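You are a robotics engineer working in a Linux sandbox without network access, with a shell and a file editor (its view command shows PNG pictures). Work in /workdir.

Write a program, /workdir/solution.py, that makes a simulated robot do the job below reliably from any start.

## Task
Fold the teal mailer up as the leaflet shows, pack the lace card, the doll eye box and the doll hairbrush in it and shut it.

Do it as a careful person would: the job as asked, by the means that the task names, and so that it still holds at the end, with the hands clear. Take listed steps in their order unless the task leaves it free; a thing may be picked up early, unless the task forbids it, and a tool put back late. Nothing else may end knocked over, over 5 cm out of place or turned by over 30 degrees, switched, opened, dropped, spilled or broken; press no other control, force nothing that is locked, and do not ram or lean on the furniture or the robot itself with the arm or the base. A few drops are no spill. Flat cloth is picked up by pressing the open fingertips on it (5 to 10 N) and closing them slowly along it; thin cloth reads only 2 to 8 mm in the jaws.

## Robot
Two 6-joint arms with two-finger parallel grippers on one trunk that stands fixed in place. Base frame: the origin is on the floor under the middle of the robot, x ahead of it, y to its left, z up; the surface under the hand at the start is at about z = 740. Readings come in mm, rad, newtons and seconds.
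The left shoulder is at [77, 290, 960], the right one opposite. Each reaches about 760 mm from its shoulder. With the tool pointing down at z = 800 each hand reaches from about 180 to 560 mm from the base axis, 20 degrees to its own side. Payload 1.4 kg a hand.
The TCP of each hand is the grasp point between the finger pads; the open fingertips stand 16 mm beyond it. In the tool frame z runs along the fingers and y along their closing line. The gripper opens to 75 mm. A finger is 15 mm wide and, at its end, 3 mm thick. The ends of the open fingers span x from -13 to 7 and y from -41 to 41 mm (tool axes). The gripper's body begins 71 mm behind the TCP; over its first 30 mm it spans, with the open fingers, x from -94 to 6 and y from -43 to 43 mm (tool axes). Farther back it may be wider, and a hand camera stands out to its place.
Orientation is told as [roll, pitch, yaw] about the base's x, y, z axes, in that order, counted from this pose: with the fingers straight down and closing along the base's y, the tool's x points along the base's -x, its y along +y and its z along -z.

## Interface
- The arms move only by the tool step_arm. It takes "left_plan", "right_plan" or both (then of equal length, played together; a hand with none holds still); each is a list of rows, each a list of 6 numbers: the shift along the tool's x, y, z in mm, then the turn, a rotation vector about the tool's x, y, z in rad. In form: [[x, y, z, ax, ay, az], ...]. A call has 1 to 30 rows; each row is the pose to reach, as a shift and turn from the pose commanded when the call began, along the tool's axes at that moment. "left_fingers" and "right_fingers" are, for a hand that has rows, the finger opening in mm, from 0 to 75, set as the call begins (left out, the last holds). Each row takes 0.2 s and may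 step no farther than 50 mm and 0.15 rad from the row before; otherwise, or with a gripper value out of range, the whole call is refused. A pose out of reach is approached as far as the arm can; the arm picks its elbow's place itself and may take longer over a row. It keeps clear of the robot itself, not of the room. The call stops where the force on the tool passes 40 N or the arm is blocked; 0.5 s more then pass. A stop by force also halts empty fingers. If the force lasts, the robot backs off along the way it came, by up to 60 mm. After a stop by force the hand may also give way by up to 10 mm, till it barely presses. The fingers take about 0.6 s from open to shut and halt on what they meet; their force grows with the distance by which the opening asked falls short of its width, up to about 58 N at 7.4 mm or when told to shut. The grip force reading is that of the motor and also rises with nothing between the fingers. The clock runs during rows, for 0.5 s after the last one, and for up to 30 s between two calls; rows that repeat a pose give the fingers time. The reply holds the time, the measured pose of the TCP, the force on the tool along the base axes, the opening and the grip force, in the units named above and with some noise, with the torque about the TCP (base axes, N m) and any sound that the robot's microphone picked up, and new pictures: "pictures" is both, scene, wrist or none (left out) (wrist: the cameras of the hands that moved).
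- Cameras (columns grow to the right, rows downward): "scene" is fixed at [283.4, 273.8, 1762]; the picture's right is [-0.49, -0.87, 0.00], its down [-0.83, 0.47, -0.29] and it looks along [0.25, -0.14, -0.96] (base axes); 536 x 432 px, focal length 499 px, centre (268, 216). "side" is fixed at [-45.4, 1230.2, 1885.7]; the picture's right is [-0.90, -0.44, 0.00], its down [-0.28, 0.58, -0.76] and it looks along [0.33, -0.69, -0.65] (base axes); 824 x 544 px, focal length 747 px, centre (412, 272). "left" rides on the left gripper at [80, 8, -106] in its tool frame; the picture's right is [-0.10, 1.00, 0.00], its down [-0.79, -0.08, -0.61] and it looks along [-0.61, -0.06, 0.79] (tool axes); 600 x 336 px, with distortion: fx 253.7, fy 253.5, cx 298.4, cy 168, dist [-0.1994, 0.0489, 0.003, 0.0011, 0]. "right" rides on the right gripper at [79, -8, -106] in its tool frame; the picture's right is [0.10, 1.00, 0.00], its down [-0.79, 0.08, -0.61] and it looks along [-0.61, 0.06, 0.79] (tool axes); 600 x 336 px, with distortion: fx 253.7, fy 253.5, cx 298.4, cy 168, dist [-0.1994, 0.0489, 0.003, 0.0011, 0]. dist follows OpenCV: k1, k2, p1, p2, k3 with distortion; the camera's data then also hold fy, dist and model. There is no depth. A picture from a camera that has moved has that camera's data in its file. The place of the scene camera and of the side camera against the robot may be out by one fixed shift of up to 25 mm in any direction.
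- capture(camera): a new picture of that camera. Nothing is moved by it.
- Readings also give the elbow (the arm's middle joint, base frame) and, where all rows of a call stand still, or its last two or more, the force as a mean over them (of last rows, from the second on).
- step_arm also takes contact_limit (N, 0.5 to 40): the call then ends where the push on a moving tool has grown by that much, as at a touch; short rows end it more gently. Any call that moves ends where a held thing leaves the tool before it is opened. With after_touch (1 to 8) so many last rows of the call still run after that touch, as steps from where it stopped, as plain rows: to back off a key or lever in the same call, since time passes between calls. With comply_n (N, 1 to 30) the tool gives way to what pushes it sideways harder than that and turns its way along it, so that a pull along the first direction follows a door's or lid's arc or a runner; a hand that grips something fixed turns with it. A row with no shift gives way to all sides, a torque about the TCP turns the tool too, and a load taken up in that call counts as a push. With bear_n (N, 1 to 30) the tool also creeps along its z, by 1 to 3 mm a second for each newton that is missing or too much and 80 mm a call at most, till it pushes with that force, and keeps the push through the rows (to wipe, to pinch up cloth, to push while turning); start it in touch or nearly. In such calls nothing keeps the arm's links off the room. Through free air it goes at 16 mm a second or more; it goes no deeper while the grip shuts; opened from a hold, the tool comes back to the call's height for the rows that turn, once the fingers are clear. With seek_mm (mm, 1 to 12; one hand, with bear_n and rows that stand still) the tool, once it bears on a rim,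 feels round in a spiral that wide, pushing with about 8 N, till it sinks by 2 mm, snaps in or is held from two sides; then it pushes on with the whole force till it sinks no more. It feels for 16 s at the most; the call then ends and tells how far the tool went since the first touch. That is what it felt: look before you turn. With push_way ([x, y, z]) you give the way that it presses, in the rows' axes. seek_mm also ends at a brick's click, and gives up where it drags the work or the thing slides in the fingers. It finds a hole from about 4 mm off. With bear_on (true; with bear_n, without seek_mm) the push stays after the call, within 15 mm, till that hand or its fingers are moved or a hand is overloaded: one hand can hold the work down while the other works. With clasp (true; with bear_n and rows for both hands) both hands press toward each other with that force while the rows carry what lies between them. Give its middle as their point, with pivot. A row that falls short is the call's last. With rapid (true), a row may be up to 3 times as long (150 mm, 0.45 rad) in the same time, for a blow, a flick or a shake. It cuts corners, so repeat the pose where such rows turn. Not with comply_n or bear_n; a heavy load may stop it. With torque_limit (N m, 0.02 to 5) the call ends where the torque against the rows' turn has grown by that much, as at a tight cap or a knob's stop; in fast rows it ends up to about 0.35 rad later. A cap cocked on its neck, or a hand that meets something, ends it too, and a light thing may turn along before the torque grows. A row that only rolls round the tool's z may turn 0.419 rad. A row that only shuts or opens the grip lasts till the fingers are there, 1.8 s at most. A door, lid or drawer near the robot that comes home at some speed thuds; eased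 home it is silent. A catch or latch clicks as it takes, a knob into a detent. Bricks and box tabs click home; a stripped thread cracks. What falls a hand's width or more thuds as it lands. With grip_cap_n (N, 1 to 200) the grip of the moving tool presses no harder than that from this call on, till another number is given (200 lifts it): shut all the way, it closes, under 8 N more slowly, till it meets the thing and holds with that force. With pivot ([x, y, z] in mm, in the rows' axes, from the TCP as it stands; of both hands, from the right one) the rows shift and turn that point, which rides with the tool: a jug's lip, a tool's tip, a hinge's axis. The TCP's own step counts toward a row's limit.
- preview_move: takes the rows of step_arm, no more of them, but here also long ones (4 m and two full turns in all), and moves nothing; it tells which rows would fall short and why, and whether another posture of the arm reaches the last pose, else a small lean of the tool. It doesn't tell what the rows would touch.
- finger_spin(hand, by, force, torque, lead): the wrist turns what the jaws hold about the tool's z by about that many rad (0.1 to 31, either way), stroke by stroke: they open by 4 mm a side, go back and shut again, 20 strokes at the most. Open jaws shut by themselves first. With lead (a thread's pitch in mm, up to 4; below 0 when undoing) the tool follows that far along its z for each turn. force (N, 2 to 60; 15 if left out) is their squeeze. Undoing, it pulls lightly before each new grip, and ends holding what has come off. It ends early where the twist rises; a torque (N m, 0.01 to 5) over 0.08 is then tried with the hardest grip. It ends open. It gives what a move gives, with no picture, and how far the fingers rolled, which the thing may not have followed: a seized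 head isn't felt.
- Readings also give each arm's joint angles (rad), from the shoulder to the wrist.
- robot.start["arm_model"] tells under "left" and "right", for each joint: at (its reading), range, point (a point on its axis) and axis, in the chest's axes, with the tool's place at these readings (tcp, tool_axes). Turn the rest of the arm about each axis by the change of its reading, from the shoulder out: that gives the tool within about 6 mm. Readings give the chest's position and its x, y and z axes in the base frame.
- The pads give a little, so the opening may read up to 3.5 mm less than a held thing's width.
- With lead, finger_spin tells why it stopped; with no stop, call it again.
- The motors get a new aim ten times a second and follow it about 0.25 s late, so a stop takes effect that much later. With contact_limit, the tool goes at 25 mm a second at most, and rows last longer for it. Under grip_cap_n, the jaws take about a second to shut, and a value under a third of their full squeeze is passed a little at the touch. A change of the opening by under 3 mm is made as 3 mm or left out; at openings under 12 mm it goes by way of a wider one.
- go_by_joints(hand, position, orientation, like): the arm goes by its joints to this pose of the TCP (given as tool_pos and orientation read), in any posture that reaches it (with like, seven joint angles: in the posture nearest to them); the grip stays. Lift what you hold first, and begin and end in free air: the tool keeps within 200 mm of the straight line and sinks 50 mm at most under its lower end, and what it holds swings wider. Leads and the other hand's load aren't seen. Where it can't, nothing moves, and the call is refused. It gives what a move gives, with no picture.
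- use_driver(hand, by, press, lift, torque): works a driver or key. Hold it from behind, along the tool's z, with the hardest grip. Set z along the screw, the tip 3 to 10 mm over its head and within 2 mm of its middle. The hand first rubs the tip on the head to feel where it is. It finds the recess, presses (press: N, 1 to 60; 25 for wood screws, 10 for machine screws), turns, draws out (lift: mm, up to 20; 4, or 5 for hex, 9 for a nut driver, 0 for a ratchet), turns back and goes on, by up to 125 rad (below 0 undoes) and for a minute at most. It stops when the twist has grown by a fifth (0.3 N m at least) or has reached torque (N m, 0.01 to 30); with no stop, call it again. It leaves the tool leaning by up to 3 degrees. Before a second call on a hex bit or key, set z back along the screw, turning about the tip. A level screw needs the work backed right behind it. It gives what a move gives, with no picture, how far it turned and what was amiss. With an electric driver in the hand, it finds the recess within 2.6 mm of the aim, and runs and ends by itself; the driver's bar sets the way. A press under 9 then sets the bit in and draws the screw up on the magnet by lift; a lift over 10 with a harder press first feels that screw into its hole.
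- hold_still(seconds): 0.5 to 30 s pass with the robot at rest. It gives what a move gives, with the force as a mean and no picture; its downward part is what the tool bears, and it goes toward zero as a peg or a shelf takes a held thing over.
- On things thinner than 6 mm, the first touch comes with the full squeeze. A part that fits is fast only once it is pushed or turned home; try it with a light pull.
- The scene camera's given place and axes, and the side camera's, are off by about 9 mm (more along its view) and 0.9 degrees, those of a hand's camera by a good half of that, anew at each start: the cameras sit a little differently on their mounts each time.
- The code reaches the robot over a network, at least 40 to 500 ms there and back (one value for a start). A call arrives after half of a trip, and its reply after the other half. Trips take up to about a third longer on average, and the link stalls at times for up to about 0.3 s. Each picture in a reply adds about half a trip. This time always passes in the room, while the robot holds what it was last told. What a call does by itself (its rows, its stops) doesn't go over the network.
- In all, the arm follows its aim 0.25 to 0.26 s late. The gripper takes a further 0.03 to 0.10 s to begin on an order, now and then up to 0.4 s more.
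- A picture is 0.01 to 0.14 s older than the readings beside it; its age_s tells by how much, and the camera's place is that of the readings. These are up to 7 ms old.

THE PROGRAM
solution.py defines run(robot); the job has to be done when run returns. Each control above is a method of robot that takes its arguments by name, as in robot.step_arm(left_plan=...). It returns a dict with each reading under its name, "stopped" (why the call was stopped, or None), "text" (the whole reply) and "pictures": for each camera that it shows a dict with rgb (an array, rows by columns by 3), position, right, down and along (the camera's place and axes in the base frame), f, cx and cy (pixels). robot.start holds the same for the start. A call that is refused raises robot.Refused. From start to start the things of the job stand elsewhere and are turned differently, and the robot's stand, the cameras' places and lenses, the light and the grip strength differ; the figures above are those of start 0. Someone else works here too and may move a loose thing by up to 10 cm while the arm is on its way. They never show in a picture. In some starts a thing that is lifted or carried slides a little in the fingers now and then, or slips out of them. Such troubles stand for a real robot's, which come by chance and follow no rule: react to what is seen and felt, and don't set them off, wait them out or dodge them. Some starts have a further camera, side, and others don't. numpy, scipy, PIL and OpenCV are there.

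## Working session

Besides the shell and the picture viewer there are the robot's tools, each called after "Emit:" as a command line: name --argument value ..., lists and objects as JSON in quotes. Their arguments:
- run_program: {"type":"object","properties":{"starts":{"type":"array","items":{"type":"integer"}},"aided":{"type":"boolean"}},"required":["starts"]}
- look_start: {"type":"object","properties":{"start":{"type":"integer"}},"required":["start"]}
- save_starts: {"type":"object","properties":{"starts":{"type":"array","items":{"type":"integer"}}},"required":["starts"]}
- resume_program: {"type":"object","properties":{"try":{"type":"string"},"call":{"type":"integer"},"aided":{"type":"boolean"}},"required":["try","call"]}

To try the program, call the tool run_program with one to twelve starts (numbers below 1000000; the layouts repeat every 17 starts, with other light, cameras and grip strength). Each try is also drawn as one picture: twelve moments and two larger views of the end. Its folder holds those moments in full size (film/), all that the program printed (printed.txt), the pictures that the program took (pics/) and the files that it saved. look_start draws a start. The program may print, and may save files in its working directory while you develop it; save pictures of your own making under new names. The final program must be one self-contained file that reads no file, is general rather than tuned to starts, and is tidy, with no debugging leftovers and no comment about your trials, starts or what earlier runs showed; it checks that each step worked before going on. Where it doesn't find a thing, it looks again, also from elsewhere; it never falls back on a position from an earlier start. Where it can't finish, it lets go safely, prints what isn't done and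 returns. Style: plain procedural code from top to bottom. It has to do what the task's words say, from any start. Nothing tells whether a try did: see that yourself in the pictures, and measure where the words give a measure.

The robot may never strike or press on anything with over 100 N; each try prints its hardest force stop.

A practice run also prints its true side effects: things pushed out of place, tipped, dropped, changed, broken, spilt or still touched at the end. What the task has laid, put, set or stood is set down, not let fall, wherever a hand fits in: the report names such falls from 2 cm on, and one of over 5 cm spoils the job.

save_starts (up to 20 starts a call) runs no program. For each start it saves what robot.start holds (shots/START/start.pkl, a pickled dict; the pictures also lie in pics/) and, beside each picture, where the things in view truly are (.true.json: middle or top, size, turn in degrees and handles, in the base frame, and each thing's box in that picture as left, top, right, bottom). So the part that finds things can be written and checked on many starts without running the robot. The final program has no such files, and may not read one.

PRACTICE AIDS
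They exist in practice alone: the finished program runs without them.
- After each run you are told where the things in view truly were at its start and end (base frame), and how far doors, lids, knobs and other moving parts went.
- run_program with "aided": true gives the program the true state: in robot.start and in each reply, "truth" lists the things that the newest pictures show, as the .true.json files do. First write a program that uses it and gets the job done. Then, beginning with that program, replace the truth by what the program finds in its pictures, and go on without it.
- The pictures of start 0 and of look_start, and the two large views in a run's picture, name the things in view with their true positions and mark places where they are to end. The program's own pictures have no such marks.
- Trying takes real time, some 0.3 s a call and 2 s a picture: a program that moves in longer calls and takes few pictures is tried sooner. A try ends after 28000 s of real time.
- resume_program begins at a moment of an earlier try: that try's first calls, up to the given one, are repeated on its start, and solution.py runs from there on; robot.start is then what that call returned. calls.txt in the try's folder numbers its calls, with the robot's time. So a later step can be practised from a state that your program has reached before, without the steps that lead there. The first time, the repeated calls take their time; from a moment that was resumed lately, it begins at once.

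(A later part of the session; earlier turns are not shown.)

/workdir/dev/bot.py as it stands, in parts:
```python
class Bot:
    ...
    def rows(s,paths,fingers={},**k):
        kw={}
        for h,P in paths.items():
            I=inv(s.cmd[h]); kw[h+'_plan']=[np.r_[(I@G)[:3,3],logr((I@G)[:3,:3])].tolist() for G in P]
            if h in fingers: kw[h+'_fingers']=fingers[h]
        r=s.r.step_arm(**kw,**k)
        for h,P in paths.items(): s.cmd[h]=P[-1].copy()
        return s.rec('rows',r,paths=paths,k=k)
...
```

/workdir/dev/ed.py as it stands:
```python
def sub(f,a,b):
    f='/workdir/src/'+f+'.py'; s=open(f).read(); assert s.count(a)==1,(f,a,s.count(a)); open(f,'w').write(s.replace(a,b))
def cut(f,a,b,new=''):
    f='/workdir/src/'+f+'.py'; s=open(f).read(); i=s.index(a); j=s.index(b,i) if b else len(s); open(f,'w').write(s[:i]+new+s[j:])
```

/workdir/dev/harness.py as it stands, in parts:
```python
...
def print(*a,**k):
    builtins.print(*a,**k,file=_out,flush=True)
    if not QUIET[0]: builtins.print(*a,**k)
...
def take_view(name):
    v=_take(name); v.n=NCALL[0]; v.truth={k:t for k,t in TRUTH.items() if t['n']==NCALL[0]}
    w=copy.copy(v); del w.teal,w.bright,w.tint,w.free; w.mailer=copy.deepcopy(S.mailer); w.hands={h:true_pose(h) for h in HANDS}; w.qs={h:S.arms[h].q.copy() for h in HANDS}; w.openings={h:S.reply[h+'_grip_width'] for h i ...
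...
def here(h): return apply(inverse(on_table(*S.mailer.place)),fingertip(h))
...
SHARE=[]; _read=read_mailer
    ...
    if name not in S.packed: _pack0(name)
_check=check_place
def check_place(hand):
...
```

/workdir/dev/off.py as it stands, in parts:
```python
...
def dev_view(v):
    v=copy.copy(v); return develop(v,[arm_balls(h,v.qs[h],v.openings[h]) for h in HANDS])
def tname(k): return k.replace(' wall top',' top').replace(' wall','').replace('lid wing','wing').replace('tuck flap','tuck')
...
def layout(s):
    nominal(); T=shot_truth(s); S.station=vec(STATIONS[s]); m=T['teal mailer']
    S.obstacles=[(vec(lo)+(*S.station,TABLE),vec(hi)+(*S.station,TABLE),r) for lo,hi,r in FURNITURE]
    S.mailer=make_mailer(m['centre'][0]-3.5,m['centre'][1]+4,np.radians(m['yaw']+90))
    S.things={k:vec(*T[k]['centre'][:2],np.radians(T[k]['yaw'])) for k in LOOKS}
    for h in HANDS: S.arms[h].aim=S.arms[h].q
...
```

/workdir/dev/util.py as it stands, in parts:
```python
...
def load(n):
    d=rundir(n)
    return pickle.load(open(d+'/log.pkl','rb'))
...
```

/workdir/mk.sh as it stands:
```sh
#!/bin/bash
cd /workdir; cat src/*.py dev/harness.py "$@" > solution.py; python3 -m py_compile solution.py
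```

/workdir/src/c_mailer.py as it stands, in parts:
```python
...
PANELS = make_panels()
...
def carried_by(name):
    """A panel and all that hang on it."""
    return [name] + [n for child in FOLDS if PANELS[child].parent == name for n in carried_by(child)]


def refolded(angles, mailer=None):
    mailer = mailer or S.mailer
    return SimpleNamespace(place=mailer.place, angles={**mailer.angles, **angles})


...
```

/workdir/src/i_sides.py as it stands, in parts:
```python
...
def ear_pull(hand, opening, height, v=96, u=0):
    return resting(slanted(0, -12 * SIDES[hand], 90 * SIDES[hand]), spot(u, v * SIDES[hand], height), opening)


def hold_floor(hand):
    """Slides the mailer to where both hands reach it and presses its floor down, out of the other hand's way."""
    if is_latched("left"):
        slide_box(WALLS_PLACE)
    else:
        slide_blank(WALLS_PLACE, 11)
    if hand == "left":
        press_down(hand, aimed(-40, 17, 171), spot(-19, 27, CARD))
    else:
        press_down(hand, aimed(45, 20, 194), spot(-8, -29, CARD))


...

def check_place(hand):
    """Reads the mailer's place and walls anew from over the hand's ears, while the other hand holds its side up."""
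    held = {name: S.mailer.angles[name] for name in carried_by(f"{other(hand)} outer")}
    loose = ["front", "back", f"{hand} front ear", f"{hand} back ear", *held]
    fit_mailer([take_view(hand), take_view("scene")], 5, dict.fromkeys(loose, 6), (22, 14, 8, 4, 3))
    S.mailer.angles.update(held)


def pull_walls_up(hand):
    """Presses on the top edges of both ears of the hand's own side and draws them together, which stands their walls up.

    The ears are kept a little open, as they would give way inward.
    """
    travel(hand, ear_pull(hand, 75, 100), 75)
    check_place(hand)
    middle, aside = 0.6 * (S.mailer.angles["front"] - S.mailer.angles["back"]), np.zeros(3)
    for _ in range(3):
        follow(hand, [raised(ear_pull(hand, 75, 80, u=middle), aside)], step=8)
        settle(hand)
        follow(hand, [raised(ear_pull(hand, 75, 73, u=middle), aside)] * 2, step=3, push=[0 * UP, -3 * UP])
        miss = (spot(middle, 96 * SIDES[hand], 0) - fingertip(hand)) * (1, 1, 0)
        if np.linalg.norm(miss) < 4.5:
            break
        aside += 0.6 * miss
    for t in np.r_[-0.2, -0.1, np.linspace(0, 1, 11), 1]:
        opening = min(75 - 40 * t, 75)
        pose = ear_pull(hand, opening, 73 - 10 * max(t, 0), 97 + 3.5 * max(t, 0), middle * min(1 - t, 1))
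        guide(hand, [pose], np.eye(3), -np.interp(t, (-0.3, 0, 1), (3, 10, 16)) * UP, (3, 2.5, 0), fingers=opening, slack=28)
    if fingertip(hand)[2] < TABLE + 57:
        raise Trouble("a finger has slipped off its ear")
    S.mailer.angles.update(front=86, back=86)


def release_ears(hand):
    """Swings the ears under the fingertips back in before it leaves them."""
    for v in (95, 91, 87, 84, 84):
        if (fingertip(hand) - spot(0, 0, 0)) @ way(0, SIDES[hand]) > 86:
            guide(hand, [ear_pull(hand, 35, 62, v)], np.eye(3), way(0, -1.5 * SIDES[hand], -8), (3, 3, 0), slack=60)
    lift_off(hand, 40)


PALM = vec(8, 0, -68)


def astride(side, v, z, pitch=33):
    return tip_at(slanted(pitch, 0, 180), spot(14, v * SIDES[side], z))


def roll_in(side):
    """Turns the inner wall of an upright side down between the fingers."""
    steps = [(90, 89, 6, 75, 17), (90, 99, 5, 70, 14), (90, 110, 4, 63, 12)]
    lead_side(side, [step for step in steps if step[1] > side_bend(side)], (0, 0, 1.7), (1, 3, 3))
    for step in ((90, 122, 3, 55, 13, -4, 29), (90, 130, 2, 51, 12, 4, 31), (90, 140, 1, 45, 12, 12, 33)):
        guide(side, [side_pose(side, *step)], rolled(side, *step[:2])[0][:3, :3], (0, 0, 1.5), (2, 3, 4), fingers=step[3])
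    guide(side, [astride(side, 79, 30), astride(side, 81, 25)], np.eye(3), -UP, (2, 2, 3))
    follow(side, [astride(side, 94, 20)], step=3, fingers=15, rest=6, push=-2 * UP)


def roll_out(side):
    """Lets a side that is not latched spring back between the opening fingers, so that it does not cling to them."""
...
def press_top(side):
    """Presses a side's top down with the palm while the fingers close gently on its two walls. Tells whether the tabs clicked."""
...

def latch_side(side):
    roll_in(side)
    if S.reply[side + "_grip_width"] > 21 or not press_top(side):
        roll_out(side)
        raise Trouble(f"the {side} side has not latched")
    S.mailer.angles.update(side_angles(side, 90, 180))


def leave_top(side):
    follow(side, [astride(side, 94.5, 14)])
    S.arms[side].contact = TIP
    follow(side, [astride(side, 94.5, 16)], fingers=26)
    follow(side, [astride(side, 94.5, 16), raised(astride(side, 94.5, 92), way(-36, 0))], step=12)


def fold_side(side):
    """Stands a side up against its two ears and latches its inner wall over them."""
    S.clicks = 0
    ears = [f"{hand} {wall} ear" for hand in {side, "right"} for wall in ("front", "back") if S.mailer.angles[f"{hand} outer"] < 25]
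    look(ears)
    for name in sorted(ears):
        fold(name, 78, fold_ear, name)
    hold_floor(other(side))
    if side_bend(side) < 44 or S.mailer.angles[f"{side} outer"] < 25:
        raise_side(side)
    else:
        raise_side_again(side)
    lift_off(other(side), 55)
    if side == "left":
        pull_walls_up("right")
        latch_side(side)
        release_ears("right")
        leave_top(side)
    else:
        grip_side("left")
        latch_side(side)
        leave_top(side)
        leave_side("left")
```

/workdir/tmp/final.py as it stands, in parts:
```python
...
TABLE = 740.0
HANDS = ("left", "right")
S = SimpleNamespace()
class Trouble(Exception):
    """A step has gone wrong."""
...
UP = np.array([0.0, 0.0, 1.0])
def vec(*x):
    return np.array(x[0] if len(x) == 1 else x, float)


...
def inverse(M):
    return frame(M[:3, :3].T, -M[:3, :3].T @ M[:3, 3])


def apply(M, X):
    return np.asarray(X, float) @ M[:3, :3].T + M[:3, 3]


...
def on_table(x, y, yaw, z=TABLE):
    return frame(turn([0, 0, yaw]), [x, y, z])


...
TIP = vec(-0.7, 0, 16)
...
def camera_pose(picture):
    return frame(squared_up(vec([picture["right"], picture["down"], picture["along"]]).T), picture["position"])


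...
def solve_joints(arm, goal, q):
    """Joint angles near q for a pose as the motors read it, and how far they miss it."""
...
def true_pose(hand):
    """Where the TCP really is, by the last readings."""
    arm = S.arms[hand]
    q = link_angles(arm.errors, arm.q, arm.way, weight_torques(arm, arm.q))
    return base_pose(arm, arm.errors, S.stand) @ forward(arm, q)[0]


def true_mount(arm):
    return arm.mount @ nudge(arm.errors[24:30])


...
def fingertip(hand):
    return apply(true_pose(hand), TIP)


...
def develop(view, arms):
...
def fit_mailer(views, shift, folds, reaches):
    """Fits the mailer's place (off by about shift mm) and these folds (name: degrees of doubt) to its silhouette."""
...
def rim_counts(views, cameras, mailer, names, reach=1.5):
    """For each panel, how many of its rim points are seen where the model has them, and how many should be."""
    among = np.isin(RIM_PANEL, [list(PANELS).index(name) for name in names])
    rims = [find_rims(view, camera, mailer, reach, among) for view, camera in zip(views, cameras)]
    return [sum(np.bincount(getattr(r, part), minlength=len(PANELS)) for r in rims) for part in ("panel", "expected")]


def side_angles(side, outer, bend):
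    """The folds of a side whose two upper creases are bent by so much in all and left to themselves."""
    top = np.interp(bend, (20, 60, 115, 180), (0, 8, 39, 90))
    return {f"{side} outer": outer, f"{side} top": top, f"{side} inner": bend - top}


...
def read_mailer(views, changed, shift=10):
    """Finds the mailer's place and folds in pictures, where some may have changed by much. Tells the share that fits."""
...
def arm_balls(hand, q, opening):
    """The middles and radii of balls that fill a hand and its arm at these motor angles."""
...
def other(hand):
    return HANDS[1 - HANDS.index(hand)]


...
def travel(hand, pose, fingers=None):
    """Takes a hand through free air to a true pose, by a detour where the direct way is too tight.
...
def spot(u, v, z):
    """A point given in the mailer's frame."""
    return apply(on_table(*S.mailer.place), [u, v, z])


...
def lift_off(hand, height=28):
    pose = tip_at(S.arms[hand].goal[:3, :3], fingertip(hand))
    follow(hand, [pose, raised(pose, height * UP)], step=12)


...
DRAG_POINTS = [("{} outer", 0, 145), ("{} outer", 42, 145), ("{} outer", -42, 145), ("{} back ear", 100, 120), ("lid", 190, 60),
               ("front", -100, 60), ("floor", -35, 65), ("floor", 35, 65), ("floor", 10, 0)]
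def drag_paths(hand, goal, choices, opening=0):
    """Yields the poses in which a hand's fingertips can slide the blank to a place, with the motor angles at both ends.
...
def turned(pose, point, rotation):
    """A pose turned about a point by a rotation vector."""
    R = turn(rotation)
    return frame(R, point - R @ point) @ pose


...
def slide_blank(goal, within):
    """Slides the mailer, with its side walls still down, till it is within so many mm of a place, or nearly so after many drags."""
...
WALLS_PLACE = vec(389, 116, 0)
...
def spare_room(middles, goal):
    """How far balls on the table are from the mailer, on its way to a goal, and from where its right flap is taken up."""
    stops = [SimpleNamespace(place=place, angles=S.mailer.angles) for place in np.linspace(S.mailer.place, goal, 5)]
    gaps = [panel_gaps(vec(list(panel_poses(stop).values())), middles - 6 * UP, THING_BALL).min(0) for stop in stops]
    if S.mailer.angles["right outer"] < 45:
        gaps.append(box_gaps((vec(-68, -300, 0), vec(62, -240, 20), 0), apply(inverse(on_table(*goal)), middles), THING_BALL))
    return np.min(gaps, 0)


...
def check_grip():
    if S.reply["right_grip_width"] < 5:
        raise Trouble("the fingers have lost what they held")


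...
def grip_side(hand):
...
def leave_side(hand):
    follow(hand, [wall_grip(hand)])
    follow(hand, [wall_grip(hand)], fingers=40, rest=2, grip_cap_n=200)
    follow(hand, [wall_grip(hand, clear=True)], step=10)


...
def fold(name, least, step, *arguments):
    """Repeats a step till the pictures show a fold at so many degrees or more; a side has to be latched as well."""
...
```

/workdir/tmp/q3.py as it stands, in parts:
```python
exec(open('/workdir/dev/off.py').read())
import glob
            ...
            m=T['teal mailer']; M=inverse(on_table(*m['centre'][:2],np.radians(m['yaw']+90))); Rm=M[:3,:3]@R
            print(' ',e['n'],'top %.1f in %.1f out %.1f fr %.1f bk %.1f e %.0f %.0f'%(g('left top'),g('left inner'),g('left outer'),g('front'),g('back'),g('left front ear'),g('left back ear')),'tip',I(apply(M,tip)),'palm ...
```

```bash
cd /workdir && cat > tmp/q4.py <<'EOF'
exec(open('/workdir/dev/off.py').read())
I=lambda x:' '.join('%3d'%round(v) for v in x)
for run in sys.argv[2:]:
    L=load(run); log=L['log']
    # hover view: the last 'right' view before the left clicks that is followed by scene with right opening 75
    vs=[v for v in L['views'] if v.name=='right' and v.openings['right']>70 and 70<v.mailer.angles['left outer'] and v.mailer.angles['right outer']<25 and apply(v.hands['right'],TIP)[2]<860]
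    if not vs: print(run,'none'); continue
    n0=vs[0].n; place=[v for v in L['views'] if v.n>n0+1][0].mailer.place
    print(run,n0,I(place[:2]))
    T={}; rows=[]
    for e in log:
        if n0-1<=e['n']<=n0+45:
            T.update({tname(t['name'].replace('teal mailer ','')):t for t in e['r'].get('truth',[])} if 'tname' in globals() else {t['name'].replace('teal mailer ','').replace(' wall',''):t for t in e['r'].get('truth',[])})
            if e['name']=='capture': continue
            r=e['r']; tip=apply(inverse(on_table(*place)),apply(e['true']['right'],TIP))
            fresh={t['name'].replace('teal mailer ','').replace(' wall','') for t in r.get('truth',[])}
            g=lambda k:('%3d'%T[k]['now']+(' ' if k in fresh else '?')) if k in T else '  - '
            rows.append(f"   {e['n']} tip {I(tip)} w{r['right_grip_width']:.0f} F{I(r['right_contact_force'])} walls {g('front')}{g('back')} ears {g('right front ear')}{g('right back ear')}")
            if r['right_grip_width']<36.5 and sum('w35' in x or 'w36' in x for x in rows)>=3: break
    print('\n'.join(rows if sys.argv[1]=='all' else [rows[-15],rows[-11],rows[-7],rows[-2]]))
EOF
python3 tmp/q4.py all 118.156 123.1004; python3 tmp/q4.py few 118.154 118.155 118.157 118.158 118.159 118.160 118.161 118.162 118.163 118.164 118.165
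```

```text
118.156 516 388 113
   515 tip  -2 -96 100 w75 F  1   1   1 walls  74   -  ears  88  86 
   518 tip   4 -96  81 w75 F -1   0   2 walls  74?  -  ears  88  86 
   519 tip   4 -98  75 w75 F  1   1   6 walls  74?  -  ears  88  86 
   520 tip   3 -97  75 w75 F  0  -1   4 walls  74?  -  ears  88  86 
   521 tip   3 -99  74 w75 F  1   2  10 walls  74?  -  ears  88  86 
   522 tip   1 -97  73 w75 F -2   0  10 walls  74?  -  ears  88  86 
   523 tip   0 -98  72 w71 F -1   1  10 walls  74?  -  ears  88  85 
   524 tip   0 -99  71 w66 F  1   3  12 walls  74?  -  ears  87  84 
   525 tip  -1 -99  70 w63 F -3  -1  14 walls  74?  -  ears  86  84 
   526 tip  -1 -102  70 w58 F  2   3  11 walls  74?  -  ears  84  80 
   527 tip   0 -101  68 w55 F  0   0  15 walls  74?  -  ears  83  80 
   528 tip   0 -102  68 w50 F  2   4  12 walls  74?  -  ears  82  80 
   529 tip   1 -103  66 w47 F -6  -5  14 walls  74?  -  ears  83  80 
   530 tip   0 -102  65 w42 F -1   0  14 walls  74?  -  ears  83  80 
   531 tip   0 -102  64 w38 F -1  -2  13 walls  74?  -  ears  83  80 
   532 tip   1 -101  63 w35 F -4  -4  16 walls  74?  -  ears  84  81 
   533 tip   1 -102  63 w35 F -4  -4  14 walls  74?  -  ears  84  81 
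   534 tip   1 -102  63 w35 F -3  -4  14 walls  74?  -  ears  84  81 
123.1004 628 394 117
   627 tip  -1 -98 101 w75 F  0   0   2 walls  72   -  ears  87  86 
   630 tip   0 -98  79 w75 F -2  -1   1 walls  72?  -  ears  87  86 
   631 tip   3 -98  77 w75 F  0   1   0 walls  72?  -  ears  87  86 
   632 tip   2 -97  81 w75 F  0   0  -2 walls  72?  -  ears  87  86 
   633 tip   3 -94  85 w75 F  2   3   0 walls  72   -  ears  87  86 
   634 tip   1 -96  81 w75 F -3  -4  -1 walls  72?  -  ears  87  86 
   635 tip   3 -98  74 w75 F -1   0   7 walls  72?  -  ears  87  85 
   636 tip   1 -97  74 w75 F  4   4   5 walls  72?  -  ears  84  85 
   637 tip   0 -100  73 w75 F -6  -4   7 walls  72?  -  ears  81  80 
   638 tip   0 -100  73 w75 F  2   3  10 walls  72?  -  ears  80  80 
   639 tip  -1 -101  72 w70 F  3   3  11 walls  72?  -  ears  79  78 
   640 tip  -1 -101  71 w67 F -4  -1  12 walls  72?  -  ears  79  78 
   641 tip   0 -102  70 w63 F  2   2  14 walls  72?  -  ears  79  78 
   642 tip   0 -101  70 w58 F  4   1  11 walls  72?  -  ears  79  78 
   643 tip   0 -101  69 w55 F -3  -5  13 walls  72?  -  ears  79  78 
   644 tip   0 -101  67 w50 F  2   2  16 walls  72?  -  ears  79  78 
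   645 tip   0 -102  67 w47 F  2   2  13 walls  72?  -  ears  79  78 
   646 tip   0 -102  65 w42 F -2  -2  17 walls  72?  -  ears  79  78 
   647 tip   0 -101  64 w38 F  1   0  17 walls  72?  -  ears  79  78 
   648 tip   2 -103  63 w34 F -1  -2  15 walls  72?  -  ears  79  79 
   649 tip   0 -101  63 w34 F  4   3  14 walls  72?  -  ears  79  79 
   650 tip   0 -101  63 w34 F  2   0  15 walls  72?  -  ears  80  79 
   651 tip   0 -101  63 w34 F  2  -1  14 walls  87   -  ears  80  79 
   652 tip   0 -101  63 w34 F  2   1  14 walls  87   -  ears  80  79 
   653 tip   0 -101  63 w34 F  3   0  14 walls  87   -  ears  80  79 
   654 tip   0 -101  63 w34 F  2   0  15 walls  87   -  ears  80  79 
   655 tip   0 -101  63 w34 F  2   0  13 walls  87  86  ears  80  79 
   656 tip   0 -101  63 w34 F  3   0  14 walls  87  86  ears  80  79 
   657 tip   0 -101  63 w34 F  2   0  14 walls  87  86  ears  80  79 
   658 tip   1 -102  65 w35 F  0  -1   2 walls  87? 86  ears  78  77 
   659 tip  -1 -100  63 w35 F  3   0  15 walls  87? 86  ears  80  79 
   660 tip   0 -99  63 w34 F  4   0  15 walls  87? 86  ears  80  79 
   661 tip   0 -99  63 w34 F  2  -1  16 walls  87? 86  ears  80  79 
   662 tip   0 -99  63 w34 F  2  -1  15 walls  87? 86  ears  80  79 
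   663 tip   0 -99  63 w34 F  2   0  14 walls  87? 86  ears  80  79 
   664 tip   0 -99  63 w34 F  2   0  16 walls  87? 86  ears  80  79 
   665 tip   0 -99  63 w34 F  3  -1  14 walls  87? 86  ears  80  80 
   666 tip   0 -99  63 w34 F  2  -1  15 walls  87? 86  ears  80  80 
   667 tip   0 -99  63 w34 F  2  -1  15 walls  87? 86  ears  80  80 
   668 tip   0 -99  63 w34 F  1   0  15 walls  87? 86  ears  80  80 
   669 tip   0 -99  63 w34 F  2   0  15 walls  87? 86  ears  80  80 
   670 tip   0 -99  63 w34 F  3  -1  15 walls  87? 86  ears  80  80 
   671 tip   0 -99  63 w34 F  3  -2  16 walls  87? 86  ears  80  80 
   672 tip   1 -73  63 w35 F  1   0   6 walls  89  87  ears 115 114 
118.154 637 395 118
   667 tip   2 -104  66 w35 F  1   0   3 walls  86  84? ears  80  73 
   671 tip   2 -101  63 w34 F -3  -4  16 walls  86  84? ears  82  74 
   675 tip   2 -102  63 w34 F -2  -3  17 walls  86? 84  ears  81  74 
   680 tip  -1 -71  63 w35 F -7  -6   6 walls  88  87  ears 119 109 
118.155 591 387 112
   605 tip  -1 -102  70 w58 F  2   1  12 walls  67?  -  ears  74  74 
   609 tip  -1 -105  64 w43 F -3  -5  14 walls  67?  -  ears  71  70 
   613 tip  -1 -111  59 w34 F -3  -6  15 walls  67?  -  ears  63  62 
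   618 tip  -1 -112  59 w35 F -3  -6  15 walls  87   -  ears  61  61 
118.157 539 385 113
   570 tip   0 -102  63 w35 F -2  -2  13 walls  85? 86  ears  82  75 
   574 tip   0 -102  63 w34 F -2  -2  14 walls  85? 86  ears  82  75 
   578 tip   1 -102  63 w34 F -2  -2  14 walls  85? 86  ears  82  75 
   583 tip   1 -102  63 w34 F -2  -2  14 walls  85? 86  ears  81  75 
118.158 523 397 115
   554 tip   0 -110  64 w35 F  1   1   2 walls  84? 85  ears  68  64 
   558 tip  -1 -109  61 w34 F  0  -1  15 walls  84? 85  ears  69  64 
   562 tip  -1 -110  61 w34 F  0  -2  14 walls  84? 86  ears  66  62 
   567 tip  -1 -111  60 w34 F -1  -3  14 walls  84? 86  ears  65  61 
118.159 616 393 116
   647 tip   0 -102  62 w34 F -6  -3  13 walls  84? 84  ears  82  76 
   651 tip   0 -102  62 w34 F -5  -4  13 walls  84? 84  ears  81  76 
   655 tip   0 -102  62 w34 F -5  -3  13 walls  84? 84  ears  81  75 
   660 tip   0 -103  62 w34 F -4  -4  13 walls  84? 85  ears  80  74 
118.160 597 392 117
   605 tip  -2 -100  73 w75 F -4  -3   4 walls  73?  -  ears  82  83 
   609 tip  -2 -102  70 w67 F -1   0  11 walls  73?  -  ears  79  79 
   613 tip   0 -103  67 w51 F  1   0  12 walls  73?  -  ears  79  79 
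   618 tip   0 -102  63 w35 F  0  -1  12 walls  73?  -  ears  80  80 
118.161 587 392 117
   595 tip   1 -96  74 w74 F  4   5   6 walls  72?  -  ears  87  86 
   599 tip  -1 -98  71 w67 F -3  -2  12 walls  72?  -  ears  84  83 
   603 tip  -1 -101  67 w50 F  0   0  17 walls  72?  -  ears  81  80 
   608 tip   0 -103  63 w35 F -3  -4  12 walls  72?  -  ears  78  77 
118.162 539 392 117
   570 tip   0 -103  65 w34 F  0   1   3 walls  83? 84  ears  86  72 
   574 tip   0 -103  61 w34 F -4  -3  17 walls  83? 85  ears  86  72 
   578 tip   2 -109  60 w34 F -5  -5  14 walls  83? 86  ears  79  64 
   583 tip   2 -111  59 w34 F -4  -4  15 walls  83? 86  ears  76  61 
118.163 542 385 114
   550 tip  -2 -100  74 w74 F -6  -4   8 walls  68?  -  ears  85  80 
   554 tip  -2 -101  71 w62 F -3  -2  13 walls  68?  -  ears  86  78 
   558 tip  -1 -100  67 w46 F -8  -5  14 walls  68?  -  ears  87  80 
   563 tip   0 -100  64 w35 F -2   1  15 walls  68?  -  ears  87  80 
118.164 550 397 116
   558 tip   1 -97  74 w75 F  2   2   3 walls  72?  -  ears  87  84 
   562 tip  -1 -101  71 w66 F  4   2  10 walls  72?  -  ears  80  77 
   566 tip  -1 -102  67 w50 F  3   0  11 walls  72?  -  ears  79  76 
   571 tip   0 -102  62 w35 F  2   1  14 walls  72?  -  ears  80  77 
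118.165 528 389 112
   538 tip  -1 -100  73 w75 F -1  -1   8 walls  70?  -  ears  82  78 
   542 tip  -1 -101  69 w58 F -4  -5  13 walls  70?  -  ears  80  76 
   546 tip  -1 -102  64 w42 F -1  -3  16 walls  70?  -  ears  79  75 
   551 tip   0 -103  63 w35 F -2  -2  13 walls  70?  -  ears  79  76 
```

```bash
cd /workdir && cat runs/122_start1004/pics/667_right.json | cut -c1-900; echo; ls runs/123_start1004/ck_* | tr '\n' ' '; sed -n 60,200p dev/off.py | grep -n "^def "; cat src/k_lid.py | sed -n 1,70p
```

```text
{"position": [408.4, -86.7, 942.2], "right": [-0.9919, -0.1274, -0.0022], "down": [-0.081, 0.6165, 0.7832], "along": [-0.0983, 0.777, -0.6218], "f": 253.7, "cx": 298.4, "cy": 168.0, "fy": 253.5, "dist": [-0.1994, 0.0489, 0.003, 0.0011, 0], "model": "radial", "age_s": 0.028}

runs/123_start1004/ck_110.pkl runs/123_start1004/ck_133.pkl runs/123_start1004/ck_161.pkl runs/123_start1004/ck_188.pkl runs/123_start1004/ck_211.pkl runs/123_start1004/ck_229.pkl runs/123_start1004/ck_247.pkl runs/123_start1004/ck_267.pkl runs/123_start1004/ck_288.pkl runs/123_start1004/ck_309.pkl runs/123_start1004/ck_347.pkl runs/123_start1004/ck_387.pkl runs/123_start1004/ck_406.pkl runs/123_start1004/ck_427.pkl runs/123_start1004/ck_447.pkl runs/123_start1004/ck_484.pkl runs/123_start1004/ck_511.pkl runs/123_start1004/ck_540.pkl runs/123_start1004/ck_567.pkl runs/123_start1004/ck_595.pkl runs/123_start1004/ck_602.pkl runs/123_start1004/ck_687.pkl 14:def worst(g,n=5): return ' '.join('%s %d;'%(k,v) for k,v in sorted(g.items(),key=lambda kv:kv[1])[:n])
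15:def climb(f,x,step,n=300,seed=0,lo=None,hi=None):
27:def dev_view(v):
29:def tname(k): return k.replace(' wall top',' top').replace(' wall','').replace('lid wing','wing').replace('tuck flap','tuck')
30:def overlay(v,cam=None,mailer=None,s=2,reach=1.5):
39:def shot_truth(s):
47:def layout(s):
54:def from_run(run,ck=None):
58:def at_call(run,n):
61:def why(hand,q,opening=0):
# ---------------------------------------------------------------- the lid

LID_PLACE = vec(395, 85, np.radians(-6))


def wall_grip(hand, clear=False):
    """The pose of a hand astride its own side wall, or clear above it; once the wing is folded it keeps to the front."""
    pitch, u, low, high = (44, -26, 58, 165) if S.mailer.angles[f"{hand} wing"] > 45 else (32, -4, 42, 102)
    return tip_at(slanted(pitch, 0, 180), spot(u, 94.5 * SIDES[hand], high if clear else low))


def grip_side(hand):
    travel(hand, wall_grip(hand, clear=True), 40)
    make_sure(hand)
    follow(hand, [wall_grip(hand)], step=10)
    settle(hand)
    follow(hand, [wall_grip(hand)], fingers=0, rest=6, grip_cap_n=40)
    if not 5 < S.reply[hand + "_grip_width"] < 13:
        raise Trouble(f"the {hand} fingers did not close on the side wall")


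def draw_away():
    """Slides the mailer by its floor, away from the robot, which leaves no room for a hand that grips a side wall."""
    R, shift = aimed(0, 12, 90), vec(385 - S.mailer.place[0], 0, 0)
    travel("left", resting(R, spot(-10, 12, 105)), 0)
    press_down("left", R, spot(-10, 12, CARD), force=9)
    S.mailer.place = S.mailer.place + shift
    follow("left", [resting(R, spot(-10, 12, CARD))], step=7, push=vec(4, 0, -9), rest=3)
    lift_off("left", 100)
    look()


def hold_side(hand, goal):
    """Takes hold of the hand's own side wall, slides the mailer to a place by it and presses it down."""
    if S.mailer.place[0] < 338:
        draw_away()
    grip_side(hand)
    poses = []
    for S.mailer.place in np.linspace(S.mailer.place, goal + S.aside, 6)[1:]:
        poses.append(wall_grip(hand))
    follow(hand, poses, step=8)
    settle(hand)
    follow(hand, [wall_grip(hand)], push=-5 * UP)


def leave_side(hand):
    follow(hand, [wall_grip(hand)])
    follow(hand, [wall_grip(hand)], fingers=40, rest=2, grip_cap_n=200)
    follow(hand, [wall_grip(hand, clear=True)], step=10)


def slide_box(goal):
    if np.hypot(*(S.mailer.place - goal - S.aside)[:2]) > 12 or abs(S.mailer.place[2] - goal[2]) > 0.08:
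        hand = "right" if S.mailer.place[1] < 130 and is_latched("right") else "left"
        hold_side(hand, goal)
        leave_side(hand)
        look()


def hold_for_lid(hand):
    """Holds the mailer by a side wall where both hands reach its lid, and checks that with the free hand's camera."""
    hold_side(hand, LID_PLACE)
    look(hands=[other(hand)])


def tuck_grip(angle, opening=CARD, back=0.0):
    """The pose of the right hand with its outer pad on the tuck, or so far back from there; it turns along up to 75 degrees."""
    pointing = vec(-0.707, 0.707, 0)
    R = panel_at("tuck", min(angle, 75))[:3, :3] @ attitude(pointing, vec(-1, 0, 0))
    inward = panel_at("tuck", min(angle, 75))[:3, 2]
```

```bash
cd /workdir && sed -n 86,125p dev/off.py; cat > tmp/q5.py <<'EOF'
exec(open('/workdir/dev/off.py').read())
import json
from PIL import Image
L=load('123.1004'); vars(S).update(pickle.load(open('runs/123_start1004/ck_602.pkl','rb')))
ref=[v for v in L['views'] if v.n==628][0]
def pic_view(path,name,opening):
    p=json.load(open(path+'.json')); p['rgb']=np.array(Image.open(path+'.png').convert('RGB'))
    v=SimpleNamespace(name=name,picture=p); arm=S.arms['right']
    if name=='right':
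        arm.q=solve_joints(arm,camera_pose(p)@inverse(arm.mount),ref.qs['right'])[0]; v.camera=true_pose('right')@true_mount(arm)
    else: v.camera=S.fixed_cameras[name]
    S.arms['left'].q=ref.qs['left']
    return develop(v,[arm_balls('right',arm.q,opening),arm_balls('left',S.arms['left'].q,75)])
K=['front','back','right front ear','right back ear','left outer','left top','left inner']
for a,b,op in (('runs/122_start1004/pics/667_right','runs/122_start1004/pics/668_scene',75),('runs/124_start1004/pics/701_right','runs/124_start1004/pics/699_scene',35)):
    S.mailer=copy.deepcopy(ref.mailer); vs=[pic_view(a,'right',op),pic_view(b,'scene',op)]
    for start in ({},dict(front=86,back=86,**{'right front ear':80,'right back ear':80})):
        S.mailer=refolded(start,ref.mailer); cams=fit_mailer(vs,5,dict.fromkeys(K,6),(22,14,8,4,3)); f,e=rim_counts(vs,cams,S.mailer,PANELS)
        print(S.mailer.place,[round(S.mailer.angles[k]) for k in K],f.sum(),e.sum(),'tip',apply(inverse(on_table(*S.mailer.place)),fingertip('right')))
    S.mailer=refolded(start,ref.mailer); t=time.time(); sh=read_mailer(vs,K[:4],5); print('scan',S.mailer.place,[round(S.mailer.angles[k]) for k in K],sh,time.time()-t)
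EOF
python3 tmp/q5.py
```

```text
def dev_view(v):
    v=copy.copy(v); return develop(v,[arm_balls(h,v.qs[h],v.openings[h]) for h in HANDS])
def tname(k): return k.replace(' wall top',' top').replace(' wall','').replace('lid wing','wing').replace('tuck flap','tuck')
def overlay(v,cam=None,mailer=None,s=2,reach=1.5):
    cam=v.camera if cam is None else cam; mailer=mailer or S.mailer
    im=(255*(v.picture['rgb']/255)**.8*(.7+.3*v.free[...,None])).astype(np.uint8); im=cv2.resize(im,None,fx=s,fy=s,interpolation=cv2.INTER_CUBIC)
    for nm,P in panel_poses(mailer).items():
        o=PANELS[nm].outline; Q=np.vstack([np.linspace(a,b,8) for a,b in zip(o,np.roll(o,-1,0))]); Q=apply(P,np.c_[Q,np.full(len(Q),CARD/2)])
        if (unit(Q-cam[:3,3])@cam[:3,2]).min()>.4: cv2.polylines(im,[np.round((project(v.picture,cam,Q)+.5)*s-.5).astype(np.int32)],True,(255,0,255),1)
    r=find_rims(v,cam,mailer,reach)
    for p,t in zip(r.seen,r.trust): cv2.circle(im,np.round((p+.5)*s-.5).astype(int).tolist(),1,(255,255,0) if t==1 else (255,0,0),-1)
    return im[::-1,::-1] if v.name in HANDS else im
def shot_truth(s):
    import json
    T={}
    for f in glob.glob(f'/workdir/shots/{s}/pics/*.true.json'):
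        dd=json.load(open(f)); dd=dd if isinstance(dd,list) else dd.get('things',dd)
        for t in dd: T[t['name']]=t
    return T
STATIONS=[(525,-258),(425,-208),(475,-208),(475,-208),(475,-408),(475,-358),(425,-258),(475,-258),(475,-258),(525,-308),(475,-208),(525,-308),(525,-408),(425,-208),(425,-208),(425,-308),(425,-358)]
def layout(s):
    nominal(); T=shot_truth(s); S.station=vec(STATIONS[s]); m=T['teal mailer']
    S.obstacles=[(vec(lo)+(*S.station,TABLE),vec(hi)+(*S.station,TABLE),r) for lo,hi,r in FURNITURE]
    S.mailer=make_mailer(m['centre'][0]-3.5,m['centre'][1]+4,np.radians(m['yaw']+90))
    S.things={k:vec(*T[k]['centre'][:2],np.radians(T[k]['yaw'])) for k in LOOKS}
    for h in HANDS: S.arms[h].aim=S.arms[h].q
BOXED=dict(front=88,back=88,**{f'{s} {n}':90 for s in SIDES for n in ('outer','top','inner','front ear','back ear')},**{'left wing':27})
def from_run(run,ck=None):
    d=rundir(run)
    vars(S).update(pickle.load(open(d+f'/ck_{ck}.pkl','rb')) if ck else pickle.load(open(d+'/log.pkl','rb'))['S'])
    for a in S.arms.values(): a.usable=a.limits.copy(); a.usable[2,0]=np.radians(21)
def at_call(run,n):
    e=[e for e in load(run)['log'] if e['n']==n][0]
    for h in HANDS: a=S.arms[h]; a.q=e['q'][h]; a.aim=e['aim'][h]; a.opening=e['r'][h+'_grip_width']
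def why(hand,q,opening=0):
    m,r=arm_balls(hand,q,opening); mate=S.arms[other(hand)]; g=panel_gaps(vec(list(panel_poses(S.mailer).values())),m,r).min(1)
    d={'table':(m[:,2]-TABLE-r).min(),**dict(zip(PANELS,g)),**{n:(cdist(thing_balls(n,p),m)-r).min()-THING_BALL for n,p in S.things.items()},'mate':balls_gap((m,r),arm_balls(other(hand),mate.q,mate.opening))-10,
       'guard':balls_gap(guarded_balls(hand,q),guarded_balls(other(hand),mate.aim))+10,'plat':box_gaps(PLATFORM,m[:-3],r[:-3]).min()-15,**{f'obst{i}':box_gaps(b,m,r).min() for i,b in enumerate(S.obstacles)}}
    return worst(d,5)
[397.9 114.   -0. ] [73, 66, 88, 87, 94, 6, 67] 348 360 tip [ -0.8 -98.2  99.9]
[397.7 114.8  -0. ] [72, 84, 88, 84, 93, 7, 67] 188 322 tip [ -0.6 -99.   99.9]
scan [398.  113.9  -0. ] [73, 66, 88, 87, 94, 6, 67] 0.9665738161559888 1.0286908149719238
[401.3 114.7   0. ] [75, 86, 87, 82, 91, 9, 71] 227 258 tip [  -9.1 -103.4   57.9]
[401.3 114.7   0. ] [75, 86, 80, 78, 91, 9, 71] 226 257 tip [  -9.1 -103.4   57.9]
scan [401.5 114.    0. ] [75, 87, 97, 79, 90, 9, 71] 0.9387755102040817 1.0041227340698242
```

```bash
cd /workdir && cat > tmp/q6.py <<'EOF'
exec(open('/workdir/dev/off.py').read())
K=['front','back','right front ear','right back ear']
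for run in ['123.1004']+['118.%d'%k for k in range(154,166)]:
    L=load(run); vars(S).update(L['S'])
    v=[v for v in L['views'] if v.name=='right' and v.openings['right']>70 and 70<v.mailer.angles['left outer'] and v.mailer.angles['right outer']<25 and apply(v.hands['right'],TIP)[2]<860][0]
    w=[w for w in L['views'] if w.n==v.n+1][0]; vs=[dev_view(v),dev_view(w)]; T={**v.truth,**w.truth}
    S.mailer=copy.deepcopy(v.mailer); fit_mailer(vs,5,dict.fromkeys(K+carried_by('left outer'),6),(22,14,8,4,3)); a=copy.deepcopy(S.mailer)
    S.mailer=copy.deepcopy(v.mailer); sh=read_mailer(vs,K,5)
    print(run,'fit',a.place[:2],[round(a.angles[k]) for k in K],'scan',S.mailer.place[:2],[round(S.mailer.angles[k]) for k in K],'%.2f'%sh,'true',[round(T[k]['now']) if k in T else None for k in K])
# wedge state
vars(S).update(pickle.load(open('runs/123_start1004/ck_602.pkl','rb')))
for ang,place in (({'left outer':88,'left top':63,'left inner':70,'front':80,'back':91,'right back ear':69},(418,116,0)),({**side_angles('left',51,115),'front':74,'back':70},(418,116,0)),({**side_angles('left',51,115),'front':74,'back':70},(389,150,0.1)),({**side_angles('left',45,45),'front':74,'back':70},(360,90,0.1))):
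    S.mailer=refolded(ang); S.mailer.place=vec(place)
    for hand in HANDS:
        for ch in DRAG_POINTS: print(hand[0],len(list(drag_paths(hand,WALLS_PLACE,[ch]))),end=' ')
        print('|',[len(list(drag_paths(hand,WALLS_PLACE,[ch],70))) for ch in (("floor", 15, 0), ("floor", 0, 50), ("{} outer", 0, 135))])
EOF
python3 tmp/q6.py
```

```text
123.1004 fit [393.7 116.9] [74, 71, 87, 87] scan [393.7 117. ] [74, 71, 87, 87] 0.96 true [73, None, 87, 87]
118.154 fit [394.9 117.7] [71, 64, 85, 85] scan [394.9 117.9] [71, 64, 85, 85] 0.98 true [71, None, 85, 85]
118.155 fit [386.9 112.5] [69, 66, 84, 84] scan [386.9 112.5] [69, 66, 84, 84] 0.97 true [68, None, 84, 84]
118.156 fit [388.2 112.6] [75, 70, 88, 86] scan [388.2 112.7] [75, 70, 88, 86] 0.96 true [74, None, 89, 87]
118.157 fit [384.5 112.8] [72, 69, 84, 83] scan [384.6 113. ] [72, 69, 84, 83] 0.97 true [71, None, 85, 84]
118.158 fit [397.2 114.7] [66, 67, 86, 82] scan [397.3 114.7] [66, 67, 86, 82] 0.98 true [66, None, 86, 83]
118.159 fit [392.9 116.1] [72, 67, 83, 85] scan [392.9 116.1] [72, 67, 83, 85] 0.97 true [71, None, 84, 84]
118.160 fit [392.3 116.7] [74, 71, 87, 87] scan [392.4 116.8] [74, 71, 87, 87] 0.96 true [73, None, 88, 87]
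118.161 fit [392.3 117.4] [73, 71, 86, 87] scan [392.3 117.3] [73, 71, 87, 87] 0.97 true [72, None, 87, 87]
118.162 fit [392.1 116.8] [70, 65, 86, 81] scan [392.2 116.8] [70, 65, 86, 81] 0.96 true [69, None, 86, 81]
118.163 fit [385.2 113.7] [69, 66, 85, 84] scan [385.3 113.8] [69, 66, 85, 84] 0.97 true [68, None, 85, 84]
118.164 fit [396.6 116.3] [73, 73, 88, 85] scan [396.8 116.3] [73, 73, 88, 85] 0.96 true [73, None, 88, 86]
118.165 fit [388.5 111.7] [71, 69, 86, 83] scan [388.7 111.8] [71, 69, 86, 83] 0.97 true [70, None, 87, 83]
l 0 l 0 l 0 l 0 l 0 l 0 l 0 l 0 l 0 | [0, 0, 0]
r 0 r 0 r 0 r 0 r 0 r 0 r 1 r 0 r 0 | [0, 0, 0]
l 0 l 0 l 0 l 0 l 0 l 0 l 0 l 0 l 1 | [1, 1, 0]
r 1 r 0 r 2 r 0 r 0 r 0 r 3 r 0 r 0 | [0, 0, 0]
l 0 l 0 l 0 l 0 l 0 l 0 l 0 l 0 l 1 | [1, 1, 0]
r 1 r 0 r 2 r 0 r 0 r 0 r 3 r 0 r 0 | [0, 0, 0]
l 0 l 0 l 0 l 0 l 0 l 0 l 2 l 0 l 0 | [0, 0, 0]
r 1 r 0 r 2 r 0 r 0 r 0 r 3 r 0 r 0 | [0, 0, 0]
```

```bash
cd /workdir && cp -r src tmp/src_v1 && python3 - <<'EOF'
import sys; sys.path.insert(0,'dev')
from ed import *
cut('i_sides','def check_place(hand):','    middle, aside = 0.6','''def read_walls(hand):
    """The mailer as it is seen from over the hand's ears, while the other hand holds its side up."""
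    known = S.mailer
    read_mailer([take_view(hand), take_view("scene")], ["front", "back", f"{hand} front ear", f"{hand} back ear"], 5)
    seen, S.mailer = S.mailer, known
    return refolded({name: known.angles[name] for name in carried_by(f"{other(hand)} outer")}, seen)


def pull_ears(hand):
    """Presses on the top edges of both ears of the hand's own side and draws them together, which stands their walls up.

    The ears are kept a little open, as they would give way inward.
    """
''')
sub('i_sides','''    if fingertip(hand)[2] < TABLE + 57:
        raise Trouble("a finger has slipped off its ear")
    S.mailer.angles.update(front=86, back=86)
''','''    S.mailer.angles.update(front=86, back=86)
''')
sub('i_sides','''    lift_off(hand, 40)


PALM''','''    lift_off(hand, 40)


def pull_walls_up(hand):
    """Holds the front and back walls upright by their ears; begins anew where a finger has slipped off."""
    for _ in range(3):
        travel(hand, ear_pull(hand, 75, 100), 75)
        S.mailer = read_walls(hand)
        if min(S.mailer.angles[f"{hand} {wall} ear"] for wall in ("front", "back")) < 75:
            break
        pull_ears(hand)
        seen = read_walls(hand).angles
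        if min(seen["front"], seen["back"]) > 80 and fingertip(hand)[2] > TABLE + 55:
            return
        release_ears(hand)
    raise Trouble("the front and back walls would not stand up")


PALM''')
cut('i_sides','def latch_side(side):','def leave_top','''def latch_side(side):
    """Rolls a side's inner wall in and presses it home, or else lets it out again. Tells whether it has latched."""
    roll_in(side)
    if S.reply[side + "_grip_width"] > 21 or not press_top(side):
        roll_out(side)
        return False
    S.mailer.angles.update(side_angles(side, 90, 180))
    return True


''')
cut('i_sides','''    if side == "left":
        pull_walls_up("right")''',None,'''    if side == "left":
        pull_walls_up("right")
        latched = latch_side(side)
        release_ears("right")
    else:
        grip_side("left")
        latched = latch_side(side)
    if not latched:
        raise Trouble(f"the {side} side has not latched")
    leave_top(side)
    if side == "right":
        leave_side("left")


''')
sub('i_sides','''        slide_blank(WALLS_PLACE, 11)
''','''        slide_blank(WALLS_PLACE, 11 if S.mailer.angles["left outer"] < 25 else 35)
''')
EOF
python3 - <<'EOF'
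s=open('/workdir/dev/harness.py').read()
i=s.index('_check=check_place')
s=s[:i]+'''_walls=read_walls
def read_walls(hand):
    p0=S.mailer.place.copy(); K=['front','back','right front ear','right back ear']; n0=NCALL[0]; SHARE.clear(); m=_walls(hand)
    print('  walls',n0,'shift',I(m.place[:2]-p0[:2]),'|',I([m.angles[k] for k in K]),'s%.0f'%(100*SHARE[-1]),'tip',I(here(hand)),*(['true',I([TRUTH[k]['now'] if TRUTH[k]['n']>n0 else -1 for k in K])] if TRUTH else [])); return m
'''
open('/workdir/dev/harness.py','w').write(s)
EOF
cat > dev/x.py <<'EOF'
RESUME=('123_start1004',602); QUIET[0]=False
_ep=ear_pull; BAD=[1]; _pe=pull_ears
def pull_ears(hand):
    global ear_pull
    if BAD[0]:
        BAD[0]-=1; ear_pull=lambda hand,opening,height,v=96,u=0: turned(_ep(hand,opening,height,v,u),spot(30,-97,70),UP*np.radians(9))
    try: _pe(hand)
    finally: ear_pull=_ep
def main():
    fold('left outer',80,fold_side,'left')
EOF
./mk.sh dev/x.py; diff tmp/src_v1/i_sides.py src/i_sides.py | head -120
```

```text
54c54
<         slide_blank(WALLS_PLACE, 11)
---
>         slide_blank(WALLS_PLACE, 11 if S.mailer.angles["left outer"] < 25 else 35)
117,122c117,122
< def check_place(hand):
<     """Reads the mailer's place and walls anew from over the hand's ears, while the other hand holds its side up."""
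<     held = {name: S.mailer.angles[name] for name in carried_by(f"{other(hand)} outer")}
<     loose = ["front", "back", f"{hand} front ear", f"{hand} back ear", *held]
<     fit_mailer([take_view(hand), take_view("scene")], 5, dict.fromkeys(loose, 6), (22, 14, 8, 4, 3))
<     S.mailer.angles.update(held)
---
> def read_walls(hand):
>     """The mailer as it is seen from over the hand's ears, while the other hand holds its side up."""
>     known = S.mailer
>     read_mailer([take_view(hand), take_view("scene")], ["front", "back", f"{hand} front ear", f"{hand} back ear"], 5)
>     seen, S.mailer = S.mailer, known
>     return refolded({name: known.angles[name] for name in carried_by(f"{other(hand)} outer")}, seen)
125c125
< def pull_walls_up(hand):
---
> def pull_ears(hand):
130,131d129
<     travel(hand, ear_pull(hand, 75, 100), 75)
<     check_place(hand)
145,146d142
<     if fingertip(hand)[2] < TABLE + 57:
<         raise Trouble("a finger has slipped off its ear")
157a154,168
> def pull_walls_up(hand):
>     """Holds the front and back walls upright by their ears; begins anew where a finger has slipped off."""
>     for _ in range(3):
>         travel(hand, ear_pull(hand, 75, 100), 75)
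>         S.mailer = read_walls(hand)
>         if min(S.mailer.angles[f"{hand} {wall} ear"] for wall in ("front", "back")) < 75:
>             break
>         pull_ears(hand)
>         seen = read_walls(hand).angles
>         if min(seen["front"], seen["back"]) > 80 and fingertip(hand)[2] > TABLE + 55:
>             return
>         release_ears(hand)
>     raise Trouble("the front and back walls would not stand up")
> 
> 
215a227
>     """Rolls a side's inner wall in and presses it home, or else lets it out again. Tells whether it has latched."""
219c231
<         raise Trouble(f"the {side} side has not latched")
---
>         return False
220a233
>     return True
245c258
<         latch_side(side)
---
>         latched = latch_side(side)
247d259
<         leave_top(side)
250,251c262,266
<         latch_side(side)
<         leave_top(side)
---
>         latched = latch_side(side)
>     if not latched:
>         raise Trouble(f"the {side} side has not latched")
>     leave_top(side)
>     if side == "right":
```

Emit:
resume_program --try "runs/123_start1004" --call 602 --aided true

```text
start 1004: the program ran to its end; ended at 1724 s after 260 calls; force stops 0; side effects: none; picture: runs/125_start1004/film.png
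truly, at the start (base frame, mm): teal mailer middle [345.0, 261.0, 741.0], turned -66.0 degrees; lace card middle [525.0, -63.0, 748.0], turned 119.0 degrees; teal mailer inside top [349.0, 262.0, 743.0], turned -66.0 degrees; doll eye box middle [437.0, -121.0, 748.0], turned 162.0 degrees; doll hairbrush middle [600.0, -67.0, 748.0], turned 96.0 degrees; pinned hair strip middle [341.0, -496.0, 756.0], turned 0.0 degrees; pinned hair strip middle [397.0, -496.0, 756.0], turned 0.0 degrees; pinned hair strip middle [285.0, -496.0, 756.0], turned 0.0 degrees; pinned hair strip middle [453.0, -496.0, 756.0], turned 0.0 degrees; teal mailer back wall middle [435.0, 300.0, 741.0], turned to -0.0 degrees (shut 90.0, open 0.0); teal mailer left outer wall middle [291.0, 384.0, 741.0], turned to 0.0 degrees (shut 90.0, open 0.0); pinned hair strip middle [509.0, -496.0, 756.0], turned 0.0 degrees; teal mailer left back ear middle [384.0, 412.0, 741.0], turned to 0.0 degrees (shut 90.0, open 0.0); teal mailer front wall middle [255.0, 221.0, 741.0], turned to 0.0 degrees (shut 90.0, open 0.0); teal mailer left wall top middle [274.0, 421.0, 741.0], turned to 0.0 degrees (shut 90.0, open 0.0); teal mailer left front ear middle [207.0, 334.0, 741.0], turned to -0.0 degrees (shut 90.0, open 0.0)
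truly, at the end (base frame, mm): teal mailer middle [395.0, 112.0, 741.0], turned -88.0 degrees; lace card middle [515.0, -118.0, 748.0], turned -158.0 degrees; teal mailer inside top [399.0, 112.0, 743.0], turned -88.0 degrees; doll eye box middle [234.0, -111.0, 748.0], turned -97.0 degrees; doll hairbrush middle [503.0, -346.0, 748.0], turned -60.0 degrees; teal mailer left lid wing middle [449.0, 227.0, 875.0], turned to 20.8 degrees (shut 90.0, open 0.0); teal mailer right lid wing middle [466.0, 0.0, 874.0], turned to 0.0 degrees (shut 90.0, open 0.0); teal mailer left wall top middle [392.0, 207.0, 815.0], turned to 89.8 degrees (shut 90.0, open 0.0); teal mailer tuck flap middle [469.0, 115.0, 967.0], turned to -1.4 degrees (shut 90.0, open 0.0); teal mailer right front ear middle [365.0, 15.0, 776.0], turned to 87.1 degrees (shut 90.0, open 0.0); teal mailer left front ear middle [358.0, 206.0, 776.0], turned to 89.6 degrees (shut 90.0, open 0.0); teal mailer left outer wall middle [392.0, 211.0, 778.0], turned to 89.6 degrees (shut 90.0, open 0.0); teal mailer left inner wall middle [392.0, 204.0, 779.0], turned to 89.6 degrees (shut 90.0, open 0.0); teal mailer lid middle [463.0, 114.0, 874.0], turned to -1.3 degrees (shut 90.0, open 0.0); teal mailer left back ear middle [427.0, 208.0, 778.0], turned to 89.5 degrees (shut 90.0, open 0.0); teal mailer right back ear middle [433.0, 17.0, 778.0], turned to 86.9 degrees (shut 90.0, open 0.0)
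truly, parts that move: teal mailer back wall turns from 90 (shut) to 0 (open) degrees: -0 at the start, -0.1 to 148.6 on the way, 88 at the end; teal mailer left outer wall turns from 90 (shut) to 0 (open) degrees: 0 at the start, -3.4 to 91.4 on the way, 89.6 at the end; teal mailer left back ear turns from 90 (shut) to 0 (open) degrees: 0 at the start, -27 to 168.5 on the way, 89.5 at the end; teal mailer front wall turns from 90 (shut) to 0 (open) degrees: 0 at the start, 0 to 143.6 on the way, 90.5 at the end; teal mailer left wall top turns from 90 (shut) to 0 (open) degrees: 0 at the start, -0.5 to 90.7 on the way, 89.8 at the end; teal mailer left front ear turns from 90 (shut) to 0 (open) degrees: -0 at the start, -14.6 to 165.2 on the way, 89.6 at the end; teal mailer left inner wall turns from 90 (shut) to 0 (open) degrees: 0 at the start, 0 to 136.1 on the way, 89.6 at the end; teal mailer right outer wall turns from 90 (shut) to 0 (open) degrees: -0 at the start, -0.1 to 2.3 on the way, 0 at the end
fold_side t1275 (393 117 -0) off 1 -0 -0 s98 front=74 back=71 LFear=88/88 LBear=90/88 Lwing=28/28 Linner=22/22 RFear=86/87 RBear=86/87 Rinner=15/16 ck 609
  walls 634 shift -0 -0 | 74 71 87 87 s96 tip 2 -95 103 true 73 -1 87 87
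  walls 656 shift 4 2 | 73 87 88 74 s94 tip 0 -107 57 true -1 -1 88 72
  walls 665 shift 4 1 | 74 87 87 87 s95 tip 0 -96 99 true -1 -1 87 87
  walls 687 shift -2 0 | 92 84 77 86 s94 tip -3 -102 62 true -1 -1 77 86
  at 762 ['fold_side'] Backing off: the left side has not latched
fold t1569 (393 117 3) off 2 -2 0 s95 front=81/80 back=81/81 Lwing=21/21 Louter=53/52 Ltop=45/40 Linner=69/75 raise_~5 pull_e~16 releas~15 roll_i~6 ck 777
fold_side t1580 (393 119 3) off 2 -0 0 s96 Ltop=46/40 Linner=69/75 RFear=87/87 RBear=86/87 ck 784
  walls 802 shift 1 -9 | 80 81 87 87 s95 tip 1 -97 102 true 80 -1 87 87
  walls 824 shift -1 1 | 91 86 83 84 s97 tip -2 -101 63 true 92 -1 82 85
  SOUND 842 heard: click, click
fold t1718 (396 111 2) off 1 -1 -0 s97 front=92/90 back=88/88 Louter=90/90 Ltop=95/90 Linner=90/90 raise_~3 pull_e~3 roll_i~8 releas~9 ck 862
real 317 cpu 18 sim 1723.8
```

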